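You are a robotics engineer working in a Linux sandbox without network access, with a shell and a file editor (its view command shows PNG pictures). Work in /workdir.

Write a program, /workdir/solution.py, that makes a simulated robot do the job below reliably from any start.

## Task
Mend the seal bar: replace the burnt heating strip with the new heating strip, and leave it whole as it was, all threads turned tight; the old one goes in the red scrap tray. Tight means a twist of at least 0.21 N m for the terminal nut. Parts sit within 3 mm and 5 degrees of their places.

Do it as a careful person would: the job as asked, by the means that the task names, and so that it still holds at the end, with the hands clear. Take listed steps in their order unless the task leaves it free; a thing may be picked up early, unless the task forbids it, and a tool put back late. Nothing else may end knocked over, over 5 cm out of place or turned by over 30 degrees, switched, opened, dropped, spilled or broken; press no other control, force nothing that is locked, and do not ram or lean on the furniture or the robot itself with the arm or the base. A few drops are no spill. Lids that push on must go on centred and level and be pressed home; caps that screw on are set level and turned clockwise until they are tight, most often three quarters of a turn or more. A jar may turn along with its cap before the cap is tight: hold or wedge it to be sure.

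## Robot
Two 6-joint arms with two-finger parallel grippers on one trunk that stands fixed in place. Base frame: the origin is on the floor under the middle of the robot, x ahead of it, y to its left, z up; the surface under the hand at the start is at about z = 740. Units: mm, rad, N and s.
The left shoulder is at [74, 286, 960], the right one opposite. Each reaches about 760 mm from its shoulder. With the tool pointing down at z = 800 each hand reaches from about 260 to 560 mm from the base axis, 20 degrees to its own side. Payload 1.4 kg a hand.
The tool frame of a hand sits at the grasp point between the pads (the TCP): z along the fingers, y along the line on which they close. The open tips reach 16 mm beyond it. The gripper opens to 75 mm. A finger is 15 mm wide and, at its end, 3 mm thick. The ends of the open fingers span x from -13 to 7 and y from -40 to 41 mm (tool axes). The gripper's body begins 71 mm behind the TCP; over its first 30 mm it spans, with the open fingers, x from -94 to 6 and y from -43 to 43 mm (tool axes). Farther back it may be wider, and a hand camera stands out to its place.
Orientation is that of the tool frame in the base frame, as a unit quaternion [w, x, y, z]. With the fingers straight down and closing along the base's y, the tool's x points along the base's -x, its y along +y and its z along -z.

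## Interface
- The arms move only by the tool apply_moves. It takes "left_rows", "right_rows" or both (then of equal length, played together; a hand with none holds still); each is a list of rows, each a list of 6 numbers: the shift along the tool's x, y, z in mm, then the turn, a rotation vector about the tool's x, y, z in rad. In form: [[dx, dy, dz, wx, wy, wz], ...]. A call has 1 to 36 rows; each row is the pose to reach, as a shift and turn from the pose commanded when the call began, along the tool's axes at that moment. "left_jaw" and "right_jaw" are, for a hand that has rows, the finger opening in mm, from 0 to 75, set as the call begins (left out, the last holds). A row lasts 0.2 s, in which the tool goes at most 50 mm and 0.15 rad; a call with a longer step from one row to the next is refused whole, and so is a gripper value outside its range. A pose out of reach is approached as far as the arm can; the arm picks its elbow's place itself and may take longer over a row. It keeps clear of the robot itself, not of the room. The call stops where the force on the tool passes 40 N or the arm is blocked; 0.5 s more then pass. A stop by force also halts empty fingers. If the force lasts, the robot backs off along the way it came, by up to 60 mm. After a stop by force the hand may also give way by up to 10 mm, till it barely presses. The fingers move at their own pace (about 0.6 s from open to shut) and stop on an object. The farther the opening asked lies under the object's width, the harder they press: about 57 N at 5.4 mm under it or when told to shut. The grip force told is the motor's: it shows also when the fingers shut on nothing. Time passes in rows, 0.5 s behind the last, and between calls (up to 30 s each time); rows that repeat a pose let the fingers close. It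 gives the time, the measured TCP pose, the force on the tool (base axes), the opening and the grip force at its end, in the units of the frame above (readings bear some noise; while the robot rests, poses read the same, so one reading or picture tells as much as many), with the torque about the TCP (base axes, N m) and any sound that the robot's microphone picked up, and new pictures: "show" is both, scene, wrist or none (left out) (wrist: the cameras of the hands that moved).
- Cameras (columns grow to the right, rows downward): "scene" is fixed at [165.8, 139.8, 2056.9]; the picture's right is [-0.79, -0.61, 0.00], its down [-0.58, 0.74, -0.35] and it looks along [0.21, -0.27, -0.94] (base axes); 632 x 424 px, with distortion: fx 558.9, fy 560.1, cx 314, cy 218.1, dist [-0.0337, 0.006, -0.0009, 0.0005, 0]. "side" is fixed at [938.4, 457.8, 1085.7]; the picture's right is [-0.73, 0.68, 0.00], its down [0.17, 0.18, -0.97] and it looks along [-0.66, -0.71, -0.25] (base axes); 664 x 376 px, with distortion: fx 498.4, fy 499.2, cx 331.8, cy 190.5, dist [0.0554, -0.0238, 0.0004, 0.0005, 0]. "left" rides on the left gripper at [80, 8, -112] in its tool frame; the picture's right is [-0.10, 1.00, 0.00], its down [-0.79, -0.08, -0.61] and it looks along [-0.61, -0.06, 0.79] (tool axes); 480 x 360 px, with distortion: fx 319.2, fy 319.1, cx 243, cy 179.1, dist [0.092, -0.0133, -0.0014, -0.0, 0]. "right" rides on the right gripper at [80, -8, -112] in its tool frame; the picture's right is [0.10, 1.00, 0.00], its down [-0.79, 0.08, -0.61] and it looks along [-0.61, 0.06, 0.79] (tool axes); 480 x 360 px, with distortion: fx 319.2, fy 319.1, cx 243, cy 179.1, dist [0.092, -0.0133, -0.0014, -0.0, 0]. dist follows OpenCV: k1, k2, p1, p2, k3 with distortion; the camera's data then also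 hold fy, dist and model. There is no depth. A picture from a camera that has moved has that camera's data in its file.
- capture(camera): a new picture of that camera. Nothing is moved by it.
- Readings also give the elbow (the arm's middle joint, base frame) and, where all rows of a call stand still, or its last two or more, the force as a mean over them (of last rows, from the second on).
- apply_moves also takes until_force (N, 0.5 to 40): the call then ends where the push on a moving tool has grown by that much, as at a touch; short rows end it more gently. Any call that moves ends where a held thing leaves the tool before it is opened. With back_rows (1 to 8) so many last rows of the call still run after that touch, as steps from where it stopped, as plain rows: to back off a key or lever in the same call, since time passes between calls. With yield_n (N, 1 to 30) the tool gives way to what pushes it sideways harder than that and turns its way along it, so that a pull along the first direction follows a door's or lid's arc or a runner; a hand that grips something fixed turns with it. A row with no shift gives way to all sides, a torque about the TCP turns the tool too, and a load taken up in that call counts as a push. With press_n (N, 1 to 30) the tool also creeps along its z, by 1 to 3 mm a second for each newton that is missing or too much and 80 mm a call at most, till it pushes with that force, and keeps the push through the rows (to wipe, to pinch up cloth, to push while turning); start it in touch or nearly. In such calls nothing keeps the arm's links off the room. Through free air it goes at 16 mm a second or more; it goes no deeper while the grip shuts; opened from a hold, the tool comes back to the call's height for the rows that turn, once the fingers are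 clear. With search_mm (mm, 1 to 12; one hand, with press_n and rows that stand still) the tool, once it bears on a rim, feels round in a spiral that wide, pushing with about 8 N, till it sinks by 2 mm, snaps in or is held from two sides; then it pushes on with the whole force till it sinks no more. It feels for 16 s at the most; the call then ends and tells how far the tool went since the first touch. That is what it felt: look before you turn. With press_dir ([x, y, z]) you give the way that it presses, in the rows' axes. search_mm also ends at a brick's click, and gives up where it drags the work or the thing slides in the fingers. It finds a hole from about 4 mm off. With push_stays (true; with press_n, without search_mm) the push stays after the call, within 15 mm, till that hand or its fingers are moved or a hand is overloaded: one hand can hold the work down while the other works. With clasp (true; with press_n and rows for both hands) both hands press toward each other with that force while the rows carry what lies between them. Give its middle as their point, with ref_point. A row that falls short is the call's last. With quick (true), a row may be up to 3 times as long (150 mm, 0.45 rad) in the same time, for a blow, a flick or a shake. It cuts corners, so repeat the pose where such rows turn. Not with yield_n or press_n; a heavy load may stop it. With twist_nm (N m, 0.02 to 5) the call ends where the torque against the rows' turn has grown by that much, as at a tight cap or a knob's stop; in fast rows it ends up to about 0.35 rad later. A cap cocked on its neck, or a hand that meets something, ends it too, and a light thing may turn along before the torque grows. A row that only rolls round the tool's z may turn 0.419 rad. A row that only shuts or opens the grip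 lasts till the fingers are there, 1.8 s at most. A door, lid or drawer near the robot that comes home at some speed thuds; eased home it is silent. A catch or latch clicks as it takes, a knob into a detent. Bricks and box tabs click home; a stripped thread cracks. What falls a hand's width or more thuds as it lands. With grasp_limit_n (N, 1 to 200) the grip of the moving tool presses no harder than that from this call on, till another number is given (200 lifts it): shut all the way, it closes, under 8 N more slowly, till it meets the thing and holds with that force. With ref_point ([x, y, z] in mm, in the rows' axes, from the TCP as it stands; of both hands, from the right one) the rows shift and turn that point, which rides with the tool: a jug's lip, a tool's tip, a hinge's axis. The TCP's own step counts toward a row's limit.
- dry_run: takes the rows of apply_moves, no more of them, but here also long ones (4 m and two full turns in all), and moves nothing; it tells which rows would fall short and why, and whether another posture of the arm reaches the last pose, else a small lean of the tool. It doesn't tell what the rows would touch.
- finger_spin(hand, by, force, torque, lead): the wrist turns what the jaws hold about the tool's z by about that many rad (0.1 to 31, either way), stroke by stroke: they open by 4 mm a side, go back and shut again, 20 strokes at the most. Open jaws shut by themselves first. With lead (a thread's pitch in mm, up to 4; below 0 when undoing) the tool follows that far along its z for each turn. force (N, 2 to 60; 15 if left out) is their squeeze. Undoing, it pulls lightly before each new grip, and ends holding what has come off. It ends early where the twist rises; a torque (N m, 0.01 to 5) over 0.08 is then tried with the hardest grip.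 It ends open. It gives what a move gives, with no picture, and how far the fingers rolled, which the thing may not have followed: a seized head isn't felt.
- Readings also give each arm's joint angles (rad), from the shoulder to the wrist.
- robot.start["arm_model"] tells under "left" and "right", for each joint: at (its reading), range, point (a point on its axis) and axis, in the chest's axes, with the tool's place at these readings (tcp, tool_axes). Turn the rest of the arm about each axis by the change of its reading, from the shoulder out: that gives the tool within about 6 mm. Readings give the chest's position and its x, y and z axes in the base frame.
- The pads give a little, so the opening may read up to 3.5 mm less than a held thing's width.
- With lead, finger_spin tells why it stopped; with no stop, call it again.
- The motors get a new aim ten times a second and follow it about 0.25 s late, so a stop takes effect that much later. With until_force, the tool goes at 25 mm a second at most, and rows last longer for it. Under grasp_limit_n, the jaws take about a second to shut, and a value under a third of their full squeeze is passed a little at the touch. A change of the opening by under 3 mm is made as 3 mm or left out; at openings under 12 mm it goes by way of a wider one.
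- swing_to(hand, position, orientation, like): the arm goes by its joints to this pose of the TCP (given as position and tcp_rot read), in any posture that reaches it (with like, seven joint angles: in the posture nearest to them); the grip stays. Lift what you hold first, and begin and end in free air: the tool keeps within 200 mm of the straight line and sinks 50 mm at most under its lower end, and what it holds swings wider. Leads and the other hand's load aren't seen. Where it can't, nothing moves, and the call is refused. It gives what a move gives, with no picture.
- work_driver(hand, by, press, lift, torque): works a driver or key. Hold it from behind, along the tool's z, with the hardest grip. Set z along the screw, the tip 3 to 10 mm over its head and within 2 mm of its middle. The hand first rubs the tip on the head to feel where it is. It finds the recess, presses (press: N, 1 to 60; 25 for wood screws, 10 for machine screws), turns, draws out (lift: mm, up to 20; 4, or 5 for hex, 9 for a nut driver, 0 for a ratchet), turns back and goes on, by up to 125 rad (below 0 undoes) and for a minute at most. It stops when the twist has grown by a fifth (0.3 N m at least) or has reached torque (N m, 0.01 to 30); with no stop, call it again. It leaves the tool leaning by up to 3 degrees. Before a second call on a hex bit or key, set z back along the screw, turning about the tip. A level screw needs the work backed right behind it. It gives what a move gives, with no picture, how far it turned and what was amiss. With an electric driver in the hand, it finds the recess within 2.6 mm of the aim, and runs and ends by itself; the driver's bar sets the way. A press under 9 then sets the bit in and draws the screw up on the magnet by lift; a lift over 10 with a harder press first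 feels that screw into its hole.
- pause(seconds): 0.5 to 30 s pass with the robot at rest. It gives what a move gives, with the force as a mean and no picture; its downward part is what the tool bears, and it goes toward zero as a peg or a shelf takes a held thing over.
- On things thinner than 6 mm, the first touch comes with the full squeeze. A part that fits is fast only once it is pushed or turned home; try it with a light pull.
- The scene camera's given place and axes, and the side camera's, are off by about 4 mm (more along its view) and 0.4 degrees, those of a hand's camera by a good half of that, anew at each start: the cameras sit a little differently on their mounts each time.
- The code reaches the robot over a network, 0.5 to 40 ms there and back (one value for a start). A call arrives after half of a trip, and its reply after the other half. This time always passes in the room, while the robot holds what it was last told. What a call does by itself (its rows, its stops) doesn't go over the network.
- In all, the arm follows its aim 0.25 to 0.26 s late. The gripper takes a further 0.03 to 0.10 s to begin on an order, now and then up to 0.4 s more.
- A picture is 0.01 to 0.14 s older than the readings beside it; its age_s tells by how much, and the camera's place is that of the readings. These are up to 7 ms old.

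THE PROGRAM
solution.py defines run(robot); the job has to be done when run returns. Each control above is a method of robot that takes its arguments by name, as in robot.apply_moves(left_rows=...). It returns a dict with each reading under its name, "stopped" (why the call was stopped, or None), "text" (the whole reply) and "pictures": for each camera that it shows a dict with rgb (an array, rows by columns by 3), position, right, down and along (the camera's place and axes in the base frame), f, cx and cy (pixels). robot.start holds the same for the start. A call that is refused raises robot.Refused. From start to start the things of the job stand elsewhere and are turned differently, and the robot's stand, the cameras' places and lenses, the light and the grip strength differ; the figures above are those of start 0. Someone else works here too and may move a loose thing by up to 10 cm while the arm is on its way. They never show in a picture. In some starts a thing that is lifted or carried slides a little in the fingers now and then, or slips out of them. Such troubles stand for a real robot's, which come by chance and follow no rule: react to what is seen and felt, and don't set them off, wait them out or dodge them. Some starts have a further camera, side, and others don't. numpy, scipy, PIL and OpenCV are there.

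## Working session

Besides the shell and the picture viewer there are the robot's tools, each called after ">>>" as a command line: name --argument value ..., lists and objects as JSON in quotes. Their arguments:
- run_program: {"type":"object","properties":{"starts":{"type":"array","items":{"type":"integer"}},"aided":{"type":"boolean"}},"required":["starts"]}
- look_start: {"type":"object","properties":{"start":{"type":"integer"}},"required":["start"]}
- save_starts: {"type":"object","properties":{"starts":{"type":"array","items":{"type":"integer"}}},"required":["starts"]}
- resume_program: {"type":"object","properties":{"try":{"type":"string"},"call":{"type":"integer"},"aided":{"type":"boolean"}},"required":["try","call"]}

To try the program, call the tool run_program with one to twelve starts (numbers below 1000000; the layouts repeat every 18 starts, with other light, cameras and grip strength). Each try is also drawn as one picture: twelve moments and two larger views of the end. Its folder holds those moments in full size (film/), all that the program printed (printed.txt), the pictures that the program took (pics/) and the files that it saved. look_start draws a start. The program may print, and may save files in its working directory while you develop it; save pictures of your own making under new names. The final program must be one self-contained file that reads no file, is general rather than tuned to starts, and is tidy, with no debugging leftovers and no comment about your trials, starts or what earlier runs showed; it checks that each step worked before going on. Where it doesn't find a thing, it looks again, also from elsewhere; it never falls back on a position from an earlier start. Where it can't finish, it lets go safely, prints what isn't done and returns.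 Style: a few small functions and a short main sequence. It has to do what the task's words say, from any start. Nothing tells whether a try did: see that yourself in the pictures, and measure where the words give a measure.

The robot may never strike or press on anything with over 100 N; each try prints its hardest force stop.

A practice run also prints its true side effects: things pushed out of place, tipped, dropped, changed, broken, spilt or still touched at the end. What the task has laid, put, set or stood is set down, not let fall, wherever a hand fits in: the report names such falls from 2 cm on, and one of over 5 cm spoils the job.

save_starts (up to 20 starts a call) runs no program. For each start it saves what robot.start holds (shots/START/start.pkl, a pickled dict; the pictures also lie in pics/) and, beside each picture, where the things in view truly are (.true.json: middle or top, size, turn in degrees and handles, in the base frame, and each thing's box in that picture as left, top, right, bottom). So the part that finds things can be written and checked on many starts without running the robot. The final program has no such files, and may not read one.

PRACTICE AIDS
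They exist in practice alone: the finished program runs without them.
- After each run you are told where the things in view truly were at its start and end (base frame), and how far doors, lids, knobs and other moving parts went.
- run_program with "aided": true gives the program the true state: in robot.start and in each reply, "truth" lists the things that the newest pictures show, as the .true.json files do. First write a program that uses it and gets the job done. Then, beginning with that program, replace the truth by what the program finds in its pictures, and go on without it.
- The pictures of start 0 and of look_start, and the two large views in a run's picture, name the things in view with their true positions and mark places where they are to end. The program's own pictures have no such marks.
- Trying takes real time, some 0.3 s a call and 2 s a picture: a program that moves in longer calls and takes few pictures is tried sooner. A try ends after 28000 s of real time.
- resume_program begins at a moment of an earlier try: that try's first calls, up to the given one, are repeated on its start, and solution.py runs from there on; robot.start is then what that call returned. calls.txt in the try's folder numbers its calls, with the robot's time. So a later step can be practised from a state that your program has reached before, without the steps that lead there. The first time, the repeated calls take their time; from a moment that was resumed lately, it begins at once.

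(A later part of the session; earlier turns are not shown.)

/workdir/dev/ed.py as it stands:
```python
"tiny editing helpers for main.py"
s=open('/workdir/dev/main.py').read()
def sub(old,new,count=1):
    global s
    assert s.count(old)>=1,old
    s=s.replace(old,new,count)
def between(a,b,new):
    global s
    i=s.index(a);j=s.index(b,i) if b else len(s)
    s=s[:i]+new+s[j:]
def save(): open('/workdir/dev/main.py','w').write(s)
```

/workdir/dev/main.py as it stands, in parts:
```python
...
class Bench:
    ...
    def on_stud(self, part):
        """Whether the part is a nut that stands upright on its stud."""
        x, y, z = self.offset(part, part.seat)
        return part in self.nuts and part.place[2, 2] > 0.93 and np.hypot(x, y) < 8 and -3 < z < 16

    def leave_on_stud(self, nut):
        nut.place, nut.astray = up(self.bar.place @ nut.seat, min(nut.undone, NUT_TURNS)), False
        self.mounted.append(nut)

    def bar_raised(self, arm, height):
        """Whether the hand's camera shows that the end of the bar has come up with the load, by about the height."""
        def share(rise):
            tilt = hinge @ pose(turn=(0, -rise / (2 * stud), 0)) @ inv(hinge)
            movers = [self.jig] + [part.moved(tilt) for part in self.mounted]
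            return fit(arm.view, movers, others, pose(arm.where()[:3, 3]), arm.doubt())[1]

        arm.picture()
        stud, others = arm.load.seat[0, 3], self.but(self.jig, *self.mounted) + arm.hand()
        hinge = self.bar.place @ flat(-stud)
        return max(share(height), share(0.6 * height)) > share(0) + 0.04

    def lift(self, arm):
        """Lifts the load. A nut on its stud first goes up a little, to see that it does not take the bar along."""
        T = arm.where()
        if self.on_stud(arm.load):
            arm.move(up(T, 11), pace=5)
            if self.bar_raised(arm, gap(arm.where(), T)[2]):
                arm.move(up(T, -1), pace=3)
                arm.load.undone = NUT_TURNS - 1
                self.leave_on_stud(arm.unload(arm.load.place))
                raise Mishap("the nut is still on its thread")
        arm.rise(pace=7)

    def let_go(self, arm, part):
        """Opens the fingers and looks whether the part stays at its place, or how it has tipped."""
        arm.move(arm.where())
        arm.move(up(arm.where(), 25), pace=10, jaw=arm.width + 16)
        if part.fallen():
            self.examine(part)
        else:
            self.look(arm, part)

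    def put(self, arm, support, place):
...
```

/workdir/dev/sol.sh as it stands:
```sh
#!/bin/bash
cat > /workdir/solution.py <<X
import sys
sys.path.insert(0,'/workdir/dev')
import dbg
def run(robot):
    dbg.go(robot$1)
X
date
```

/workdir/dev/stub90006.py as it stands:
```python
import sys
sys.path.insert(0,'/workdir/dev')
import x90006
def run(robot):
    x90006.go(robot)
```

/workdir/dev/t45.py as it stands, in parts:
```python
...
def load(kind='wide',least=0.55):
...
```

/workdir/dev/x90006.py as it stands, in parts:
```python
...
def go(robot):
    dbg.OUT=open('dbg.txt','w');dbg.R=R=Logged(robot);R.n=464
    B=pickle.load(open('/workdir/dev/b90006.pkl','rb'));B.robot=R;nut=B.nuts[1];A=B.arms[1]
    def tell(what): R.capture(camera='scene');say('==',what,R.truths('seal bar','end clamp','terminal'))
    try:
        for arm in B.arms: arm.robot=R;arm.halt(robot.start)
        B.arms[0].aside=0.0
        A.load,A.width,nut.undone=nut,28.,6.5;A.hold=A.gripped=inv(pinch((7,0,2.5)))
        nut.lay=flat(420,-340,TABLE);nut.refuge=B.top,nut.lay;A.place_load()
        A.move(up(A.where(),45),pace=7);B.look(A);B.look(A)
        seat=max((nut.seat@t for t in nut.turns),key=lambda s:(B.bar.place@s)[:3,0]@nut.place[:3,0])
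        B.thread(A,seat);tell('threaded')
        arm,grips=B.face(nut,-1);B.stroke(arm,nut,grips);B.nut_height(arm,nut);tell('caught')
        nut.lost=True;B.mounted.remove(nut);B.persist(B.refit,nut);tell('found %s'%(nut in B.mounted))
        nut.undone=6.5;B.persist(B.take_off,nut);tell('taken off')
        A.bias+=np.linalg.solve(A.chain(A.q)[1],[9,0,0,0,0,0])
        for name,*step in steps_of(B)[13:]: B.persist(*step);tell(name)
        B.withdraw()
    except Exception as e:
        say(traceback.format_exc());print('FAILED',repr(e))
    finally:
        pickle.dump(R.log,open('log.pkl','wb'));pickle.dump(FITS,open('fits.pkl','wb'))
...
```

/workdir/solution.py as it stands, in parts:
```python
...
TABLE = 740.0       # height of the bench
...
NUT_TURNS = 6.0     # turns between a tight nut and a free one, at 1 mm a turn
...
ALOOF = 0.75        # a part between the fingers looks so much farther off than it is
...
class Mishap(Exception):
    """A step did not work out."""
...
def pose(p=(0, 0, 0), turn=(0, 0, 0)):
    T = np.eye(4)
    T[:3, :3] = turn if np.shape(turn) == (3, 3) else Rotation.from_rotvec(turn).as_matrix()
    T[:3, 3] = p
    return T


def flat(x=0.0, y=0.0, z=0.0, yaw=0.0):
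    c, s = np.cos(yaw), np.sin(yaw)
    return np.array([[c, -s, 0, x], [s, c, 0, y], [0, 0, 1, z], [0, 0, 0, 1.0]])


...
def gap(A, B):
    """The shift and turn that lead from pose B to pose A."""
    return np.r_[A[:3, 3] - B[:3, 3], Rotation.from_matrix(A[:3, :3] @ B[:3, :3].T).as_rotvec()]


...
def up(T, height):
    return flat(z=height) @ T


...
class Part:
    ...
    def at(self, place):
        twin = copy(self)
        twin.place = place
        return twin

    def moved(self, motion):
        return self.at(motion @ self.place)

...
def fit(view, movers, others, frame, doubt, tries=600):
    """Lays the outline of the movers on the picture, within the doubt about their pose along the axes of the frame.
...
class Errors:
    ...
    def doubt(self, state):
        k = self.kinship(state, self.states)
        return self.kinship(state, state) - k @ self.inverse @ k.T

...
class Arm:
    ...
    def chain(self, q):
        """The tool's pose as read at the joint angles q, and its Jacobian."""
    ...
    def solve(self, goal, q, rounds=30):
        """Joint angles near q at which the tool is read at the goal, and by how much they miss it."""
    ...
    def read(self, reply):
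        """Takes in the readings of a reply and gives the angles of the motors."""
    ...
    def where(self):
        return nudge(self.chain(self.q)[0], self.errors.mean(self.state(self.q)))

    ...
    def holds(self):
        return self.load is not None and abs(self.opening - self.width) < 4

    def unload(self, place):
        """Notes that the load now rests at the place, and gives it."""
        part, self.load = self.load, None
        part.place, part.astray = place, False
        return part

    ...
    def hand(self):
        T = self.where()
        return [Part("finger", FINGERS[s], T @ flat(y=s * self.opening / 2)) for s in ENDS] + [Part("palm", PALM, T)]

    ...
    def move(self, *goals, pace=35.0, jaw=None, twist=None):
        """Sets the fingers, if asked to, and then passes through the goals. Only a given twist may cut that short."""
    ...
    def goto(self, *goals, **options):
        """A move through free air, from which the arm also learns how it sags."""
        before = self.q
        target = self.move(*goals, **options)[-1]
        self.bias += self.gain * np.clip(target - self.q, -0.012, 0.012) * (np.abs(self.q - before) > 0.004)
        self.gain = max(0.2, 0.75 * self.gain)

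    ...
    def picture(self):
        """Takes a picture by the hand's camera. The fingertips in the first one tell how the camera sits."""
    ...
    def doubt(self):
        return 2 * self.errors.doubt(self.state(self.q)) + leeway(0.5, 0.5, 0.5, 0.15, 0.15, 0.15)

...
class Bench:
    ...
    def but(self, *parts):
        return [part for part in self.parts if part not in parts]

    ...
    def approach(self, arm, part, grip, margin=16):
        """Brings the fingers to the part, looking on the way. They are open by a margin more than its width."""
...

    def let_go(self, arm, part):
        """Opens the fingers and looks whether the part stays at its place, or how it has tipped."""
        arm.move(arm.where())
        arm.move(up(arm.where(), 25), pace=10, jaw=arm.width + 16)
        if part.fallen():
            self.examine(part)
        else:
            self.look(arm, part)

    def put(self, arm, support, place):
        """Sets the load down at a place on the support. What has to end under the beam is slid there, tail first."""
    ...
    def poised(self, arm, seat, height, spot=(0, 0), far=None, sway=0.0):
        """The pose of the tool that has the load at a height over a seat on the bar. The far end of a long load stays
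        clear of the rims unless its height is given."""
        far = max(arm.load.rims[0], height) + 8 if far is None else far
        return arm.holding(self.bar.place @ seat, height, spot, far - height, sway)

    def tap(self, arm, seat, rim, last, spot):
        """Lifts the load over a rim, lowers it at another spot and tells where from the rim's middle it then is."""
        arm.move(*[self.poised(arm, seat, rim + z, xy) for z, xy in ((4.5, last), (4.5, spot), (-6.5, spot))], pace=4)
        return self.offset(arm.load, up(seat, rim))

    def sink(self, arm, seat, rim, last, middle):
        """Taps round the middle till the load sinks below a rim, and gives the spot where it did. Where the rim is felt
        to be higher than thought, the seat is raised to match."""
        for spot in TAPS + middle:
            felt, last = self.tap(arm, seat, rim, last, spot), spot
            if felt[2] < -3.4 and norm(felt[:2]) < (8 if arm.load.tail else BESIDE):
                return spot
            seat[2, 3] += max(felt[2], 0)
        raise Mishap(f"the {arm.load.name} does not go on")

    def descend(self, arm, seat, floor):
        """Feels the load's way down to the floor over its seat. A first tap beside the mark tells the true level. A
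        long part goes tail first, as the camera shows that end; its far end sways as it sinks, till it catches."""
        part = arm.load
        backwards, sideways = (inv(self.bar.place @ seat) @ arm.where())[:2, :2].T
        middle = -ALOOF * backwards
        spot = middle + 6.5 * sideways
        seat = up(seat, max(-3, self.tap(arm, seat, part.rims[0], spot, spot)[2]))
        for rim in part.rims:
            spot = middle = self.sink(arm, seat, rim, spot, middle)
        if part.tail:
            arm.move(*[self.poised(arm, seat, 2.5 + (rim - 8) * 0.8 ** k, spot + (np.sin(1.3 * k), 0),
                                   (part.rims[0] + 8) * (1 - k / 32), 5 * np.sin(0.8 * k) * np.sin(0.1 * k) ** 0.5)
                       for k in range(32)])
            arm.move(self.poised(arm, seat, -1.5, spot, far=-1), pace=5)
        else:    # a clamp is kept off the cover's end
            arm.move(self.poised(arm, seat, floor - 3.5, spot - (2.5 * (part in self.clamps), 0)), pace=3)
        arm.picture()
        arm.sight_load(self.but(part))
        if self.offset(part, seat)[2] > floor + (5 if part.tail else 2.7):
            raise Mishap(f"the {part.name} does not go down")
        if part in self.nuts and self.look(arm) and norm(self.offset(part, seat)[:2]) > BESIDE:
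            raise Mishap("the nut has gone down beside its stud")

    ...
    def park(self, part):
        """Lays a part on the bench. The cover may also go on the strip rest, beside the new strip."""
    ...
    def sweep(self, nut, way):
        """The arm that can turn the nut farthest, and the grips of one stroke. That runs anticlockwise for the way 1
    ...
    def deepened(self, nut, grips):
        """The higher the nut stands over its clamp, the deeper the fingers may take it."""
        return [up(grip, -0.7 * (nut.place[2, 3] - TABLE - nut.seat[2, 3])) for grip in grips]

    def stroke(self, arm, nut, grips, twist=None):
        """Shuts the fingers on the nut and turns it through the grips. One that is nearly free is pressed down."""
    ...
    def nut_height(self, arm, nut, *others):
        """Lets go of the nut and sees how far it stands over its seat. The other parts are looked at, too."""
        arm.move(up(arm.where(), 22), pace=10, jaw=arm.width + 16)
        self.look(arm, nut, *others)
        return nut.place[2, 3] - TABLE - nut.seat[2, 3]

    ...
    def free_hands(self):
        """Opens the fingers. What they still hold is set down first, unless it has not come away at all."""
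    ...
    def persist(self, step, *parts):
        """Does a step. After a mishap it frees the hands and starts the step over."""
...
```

```bash
cd /workdir/dev && python - <<'EOF'
from ed import *
sub('''        self.bias += self.gain * np.clip(target - self.q, -0.012, 0.012) * (np.abs(self.q - before) > 0.004)
''','''        driven = np.abs([self.q - before, target - before]).max(0) > 0.004
        self.bias += self.gain * np.clip(target - self.q, -0.012, 0.012) * driven
''')
sub("np.hypot(x, y) < 8 and","np.hypot(x, y) < 12 and")
between('    def bar_raised(','    def let_go(','''    def bar_raised(self, arm, height):
        """Whether the hand's camera shows that the end of the bar has come up with the load, by about the height."""
        def share(rise):
            tilt = hinge @ pose(turn=(0, -rise / (2 * stud), 0)) @ inv(hinge)
            movers = [self.jig] + [part.moved(tilt) for part in self.mounted]
            return fit(arm.view, movers, others, pose(arm.where()[:3, 3]), arm.doubt())[1]

        arm.picture()
        stud, others = arm.load.seat[0, 3], self.but(self.jig, *self.mounted) + arm.hand()
        hinge = self.bar.place @ flat(-stud)
        return max(share(height), share(0.6 * height)) > share(0) + 0.03

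    def comes_free(self, arm):
        """Raises a nut a little, too little to draw the bar out of its jig, and tells whether it comes up alone."""
        T = arm.where()
        for height in range(11, 35, 4):
            arm.move(up(T, height))
            rise = gap(arm.where(), T)[2]
            if rise > 7:
                return not self.bar_raised(arm, rise)
        return False

    def lift(self, arm):
        """Lifts the load, unless it is a nut whose thread holds."""
        T = arm.where()
        if self.on_stud(arm.load) and not self.comes_free(arm):
            arm.move(T, pace=3)
            arm.load.undone = NUT_TURNS - 1
            self.leave_on_stud(arm.unload(arm.load.place))
            raise Mishap("the nut is still on its thread")
        arm.rise(pace=7)

''')
sub('''        arm.move(*[self.poised(arm, seat, rim + z, xy) for z, xy in ((4.5, last), (4.5, spot), (-6.5, spot))], pace=4)
''','''        hop = 6.5 if rim == arm.load.rims[0] else 4.5
        arm.move(*[self.poised(arm, seat, rim + z, xy) for z, xy in ((hop, last), (hop, spot), (-6.5, spot))], pace=4)
''')
sub('''    def sink(self, arm''','''    def sound(self, arm, seat):
        """Taps beside the mark to learn the true level and how far the arm misses its aim. Gives the seat at that
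        level, the spot tapped and the spot to aim at."""
        backwards, sideways = (inv(self.bar.place @ seat) @ arm.where())[:2, :2].T
        spot = aim = beside = 6.5 * sideways - ALOOF * backwards
        for _ in range(2):
            felt, spot = self.tap(arm, seat, arm.load.rims[0], spot, aim), aim
            aim = spot + 0.75 * (beside - felt[:2])
            if felt[2] > -3:
                break
        return up(seat, max(-3, felt[2])), spot, aim - 6.5 * sideways

    def sink(self, arm''')
between('''        """Feels the load's way down''','        for rim in part.rims:','''        """Feels the load's way down to the floor over its seat. A long part goes tail first, as the camera shows that
        end; its far end sways as it sinks, till it catches."""
        part = arm.load
        seat, spot, middle = self.sound(arm, seat)
''')
save()
s=open('x90006.py').read()
i=s.index("        seat=max(");j=s.index("    except Exception")
s=s[:i]+'''        B.put(A,B.top,flat(420,-370,TABLE));tell('put')
        A.bias+=np.linalg.solve(A.chain(A.q)[1],[9,0,0,0,0,0])
        B.persist(B.refit,nut);tell('threaded')
        arm,grips=B.sweep(nut,-1);nut.place=pose(nut.place[:3,3]);arm,grips=B.sweep(nut,-1);grips=grips[6:];B.approach(arm,nut,B.deepened(nut,grips)[0]);B.stroke(arm,nut,grips);B.nut_height(arm,nut)
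        with suppress(Mishap): B.park(nut)
        B.free_hands();A.rise();tell('guarded')
'''+s[j:]
open('x90006.py','w').write(s)
EOF
cp stub90006.py ../solution.py
```

```text
(no output)
```

>>> resume_program --try "082_start90006" --call 464 --aided true

```text
start 90006: the program ran to its end; ended at 1189 s after 65 calls; force stops 0; side effects: none; picture: runs/087_start90006/film.png
truly, at the start (base frame, mm): new heating strip middle [537.0, -245.0, 756.0], turned -132.0 degrees; non-stick cover middle [510.0, -135.0, 775.0], turned -135.0 degrees; end clamp middle [616.0, -29.0, 787.0], turned -135.0 degrees; end clamp middle [403.0, -242.0, 787.0], turned 45.0 degrees; terminal nut middle [622.0, -23.0, 802.0], turned -135.0 degrees; terminal nut middle [398.0, -247.0, 802.0], turned -135.0 degrees; scrap top [457.0, 7.0, 744.0], turned -137.0 degrees; seal bar middle [510.0, -135.0, 775.0], turned -135.0 degrees; strip rest middle [556.0, -261.0, 747.0], turned -132.0 degrees; red scrap tray middle [457.0, 7.0, 752.0], turned -137.0 degrees; figure six type block middle [152.0, -432.0, 761.0], turned -135.0 degrees; dash type block middle [105.0, -385.0, 761.0], turned -135.0 degrees; figure eight type block middle [199.0, -479.0, 761.0], turned -135.0 degrees; type tray middle [158.0, -473.0, 746.0], turned -135.0 degrees; figure seven type block middle [245.0, -525.0, 761.0], turned -135.0 degrees; slash type block middle [117.0, -467.0, 761.0], turned -135.0 degrees
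truly, at the end (base frame, mm): non-stick cover middle [510.0, -134.0, 775.0], turned -135.0 degrees; end clamp middle [617.0, -28.0, 787.0], turned -135.0 degrees; end clamp middle [403.0, -241.0, 787.0], turned 45.0 degrees; terminal nut middle [621.0, -23.0, 802.0], turned 1.0 degrees; terminal nut middle [398.0, -246.0, 808.0], turned 104.0 degrees; burnt heating strip middle [461.0, 8.0, 746.0], turned -136.0 degrees; scrap top [460.0, 9.0, 744.0], turned -137.0 degrees; seal bar middle [510.0, -135.0, 775.0], turned -135.0 degrees; strip rest middle [556.0, -261.0, 747.0], turned -132.0 degrees; red scrap tray middle [460.0, 9.0, 752.0], turned -137.0 degrees; figure eight type block middle [199.0, -479.0, 761.0], turned -135.0 degrees; figure six type block middle [152.0, -432.0, 761.0], turned -135.0 degrees; dash type block middle [105.0, -385.0, 761.0], turned -135.0 degrees; type tray middle [158.0, -473.0, 746.0], turned -135.0 degrees; figure two type block middle [163.0, -514.0, 761.0], turned -135.0 degrees; slash type block middle [117.0, -467.0, 761.0], turned -135.0 degrees
```

```bash
cd /workdir && cp dev/main_082.py solution.py; D=$(ls -d runs/08*_start90006 | tail -1); echo $D; cut -c1-330 $D/dbg.txt | grep -v "^  look.*terminal" | head -90
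```

```text
runs/087_start90006
    move 465 r (-4.8 -0.9 -11.9|-0.3 1.4 -0.0) F [-3.2 -0.5 -2.3] M -0.03 jaw 25.6
  fingers 0.59 (-0.8 -0.2 -1.6|0.0 -0.0 0.0)
  look 466  | jig 0.85/0.88 arm(-5.2 -8.4 1.6|0.7 -1.2 3.6) | seal bar 0.86 1.1 -0.4 0.0 -0.2° | load 0.59/0.59(1.0 0.1 0.3|0.1 -0.1 0.0) at [-158.1   -3.8   98.6]
  look 467  | jig 0.86/0.86 arm(0.5 -0.3 0.1|0.1 0.2 -0.0) | seal bar 0.82 1.0 -0.5 0.0 -0.2° | load 0.56/0.59(1.0 0.1 0.3|0.1 -0.1 0.0) at [-157.7   -4.3   98.7]
  look 470  | jig 0.87/0.87 arm(-2.5 -0.2 -0.4|-0.1 0.0 0.1) | load 0.70(0.9 0.0 0.2|0.1 -0.1 0.0)
    move 472 r (-1.1 -1.4 3.6|0.2 -0.2 -0.2) F [-1.7  0.5  3.6] M 0.00 jaw 25.6
== put [('end clamp', [617.0, -28.0, 787.0], -135.0, 0), ('end clamp', [403.0, -241.0, 787.0], 45.0, 0), ('terminal ', [622.0, -23.0, 802.0], 1.0, 0), ('terminal ', [423.0, -363.0, 748.0], 180.0, 0), ('seal bar', [510.0, -134.0, 775.0], -135.0, 0)]
    at [ -66.3 -100.   -54. ] 
    at [ -66.3 -100.   -54. ] 
  plan 0.3s cost 0.2 right lean 0 grip [-1.2  0.  17.2] to [ 395.3 -253.2  794. ] 15
  plan 0.3s cost 0.2 right lean 0 grip [-1.2  0.  17.2] to [ 395.3 -253.2  794. ] 15
  HOME 486 7 (1.7 -1.1 0.1|0.2 -0.1 -0.4)
    move 488 r (1.7 -0.3 -1.0|-0.1 -0.0 0.2) F [0.6 0.1 0.6] M -0.06 jaw 44.4
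    move 489 r  F [0.9 0.1 2.3] M 0.01 jaw 27.2
    at [ -66.3 -100.7  -54. ] 
    move 490 r (0.5 0.0 -1.5|-0.2 0.1 -0.0) F [-2.1  0.2 -2. ] M 0.03 jaw 27.2
  look 491  | jig 0.71/0.75/0.84 arm(0.3 -0.0 0.1|-0.0 -0.1 0.0) | seal bar 0.52 -0.4 0.9 0.0 0.1° | load 0.59/0.61(0.1 0.2 0.3|0.1 -0.0 0.0)
  look 493  | jig 0.83/0.87 arm(-0.5 0.6 -0.2|-0.2 -0.0 0.1) | seal bar 0.79 -0.2 0.4 0.0 0.1° | load 0.60/0.61(0.1 0.2 0.2|0.2 -0.0 0.0) at [-155.4    3.1   94.1]
  look 495  | jig 0.83/0.88 arm(0.1 -0.1 0.2|0.0 -0.1 -0.0) | seal bar 0.71 0.2 0.1 0.0 0.0° | load 0.65(0.2 0.2 0.2|0.1 -0.1 0.0) at [-158.1   -0.1   72.1]
    at [2.2 7.7 0.5] 
    at [ 1.3 -2.  -0.1] 
    at [-0.4  0.2 -5.2] 
    move 499 r (0.2 0.5 3.2|-0.1 -0.0 -0.2) F [-0.3  1.5  3.6] M 0.00 jaw 27.2
  held 500  | load 0.72(0.2 0.2 0.1|0.1 -0.0 0.0)
    at [-0.6  0.   5.8] 
  look 501  | jig 0.80/0.87 arm(-0.0 -0.2 0.2|0.0 -0.1 -0.0) | seal bar 0.78 0.2 0.4 0.0 0.0° | load 0.73(0.2 0.1 0.1|0.1 -0.0 0.0) at [-158.9    0.2   60.5]
    at [-0.9 -0.3  6. ] 
== threaded [('end clamp', [617.0, -28.0, 787.0], -135.0, 0), ('end clamp', [403.0, -241.0, 787.0], 45.0, 0), ('terminal ', [622.0, -23.0, 802.0], 1.0, 0), ('terminal ', [398.0, -246.0, 808.0], -165.0, 0), ('seal bar', [510.0, -134.0, 775.0], -135.0, 0)]
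    move 510 r (0.3 -0.1 -0.5|-0.0 -0.0 -0.1) F [0.5 1.1 1.2] M -0.01 jaw 44.0
    move 511 r (0.1 -0.3 1.7|-0.2 0.1 -0.1) F [ 3.9  0.4 -0.2] M 0.05 jaw 26.4
  plan 0.4s cost 0.2 right lean 0 grip [-1.2  0.  17.2] to [ 420. -370.  740.] 0
    move 519 r (0.6 0.4 0.6|0.0 -0.2 -0.2) F [-0.1 -0.6  0.3] M 0.02 jaw 44.4
    move 520 r  F [-1.7 -0.4  0.4] M 0.02 jaw 26.4
    at [-0.4  0.2  5.9] 
  RAISED 525 True 10.2 0.82 0.53 0.56 [('terminal ', [623.0, -22.0, 802.0], 1.0, 2), ('terminal ', [400.0, -246.0, 816.0], 103.0, 2), ('seal bar', [511.0, -135.0, 779.0], -135.0, 2)]
    move 526 r (0.0 0.5 0.2|0.0 0.5 0.3) F [ 2.2 -1.4  3.6] M -0.07 jaw 26.4
  MISHAP 526 the nut is still on its thread lift<take<transfer<park
    move 527 r  F [ 0.5 -1.   1.5] M 0.03 jaw 40.4
== guarded [('end clamp', [617.0, -28.0, 787.0], -135.0, 0), ('end clamp', [403.0, -241.0, 787.0], 45.0, 0), ('terminal ', [621.0, -23.0, 802.0], 1.0, 0), ('terminal ', [398.0, -246.0, 808.0], 104.0, 0), ('seal bar', [510.0, -135.0, 775.0], -135.0, 0)]
```

```bash
cd /workdir && awk 'length>120{print FILENAME": "FNR}' dev/main.py; cp dev/main.py dev/main_088.py; dev/sol.sh
```

```text
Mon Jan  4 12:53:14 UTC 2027
```

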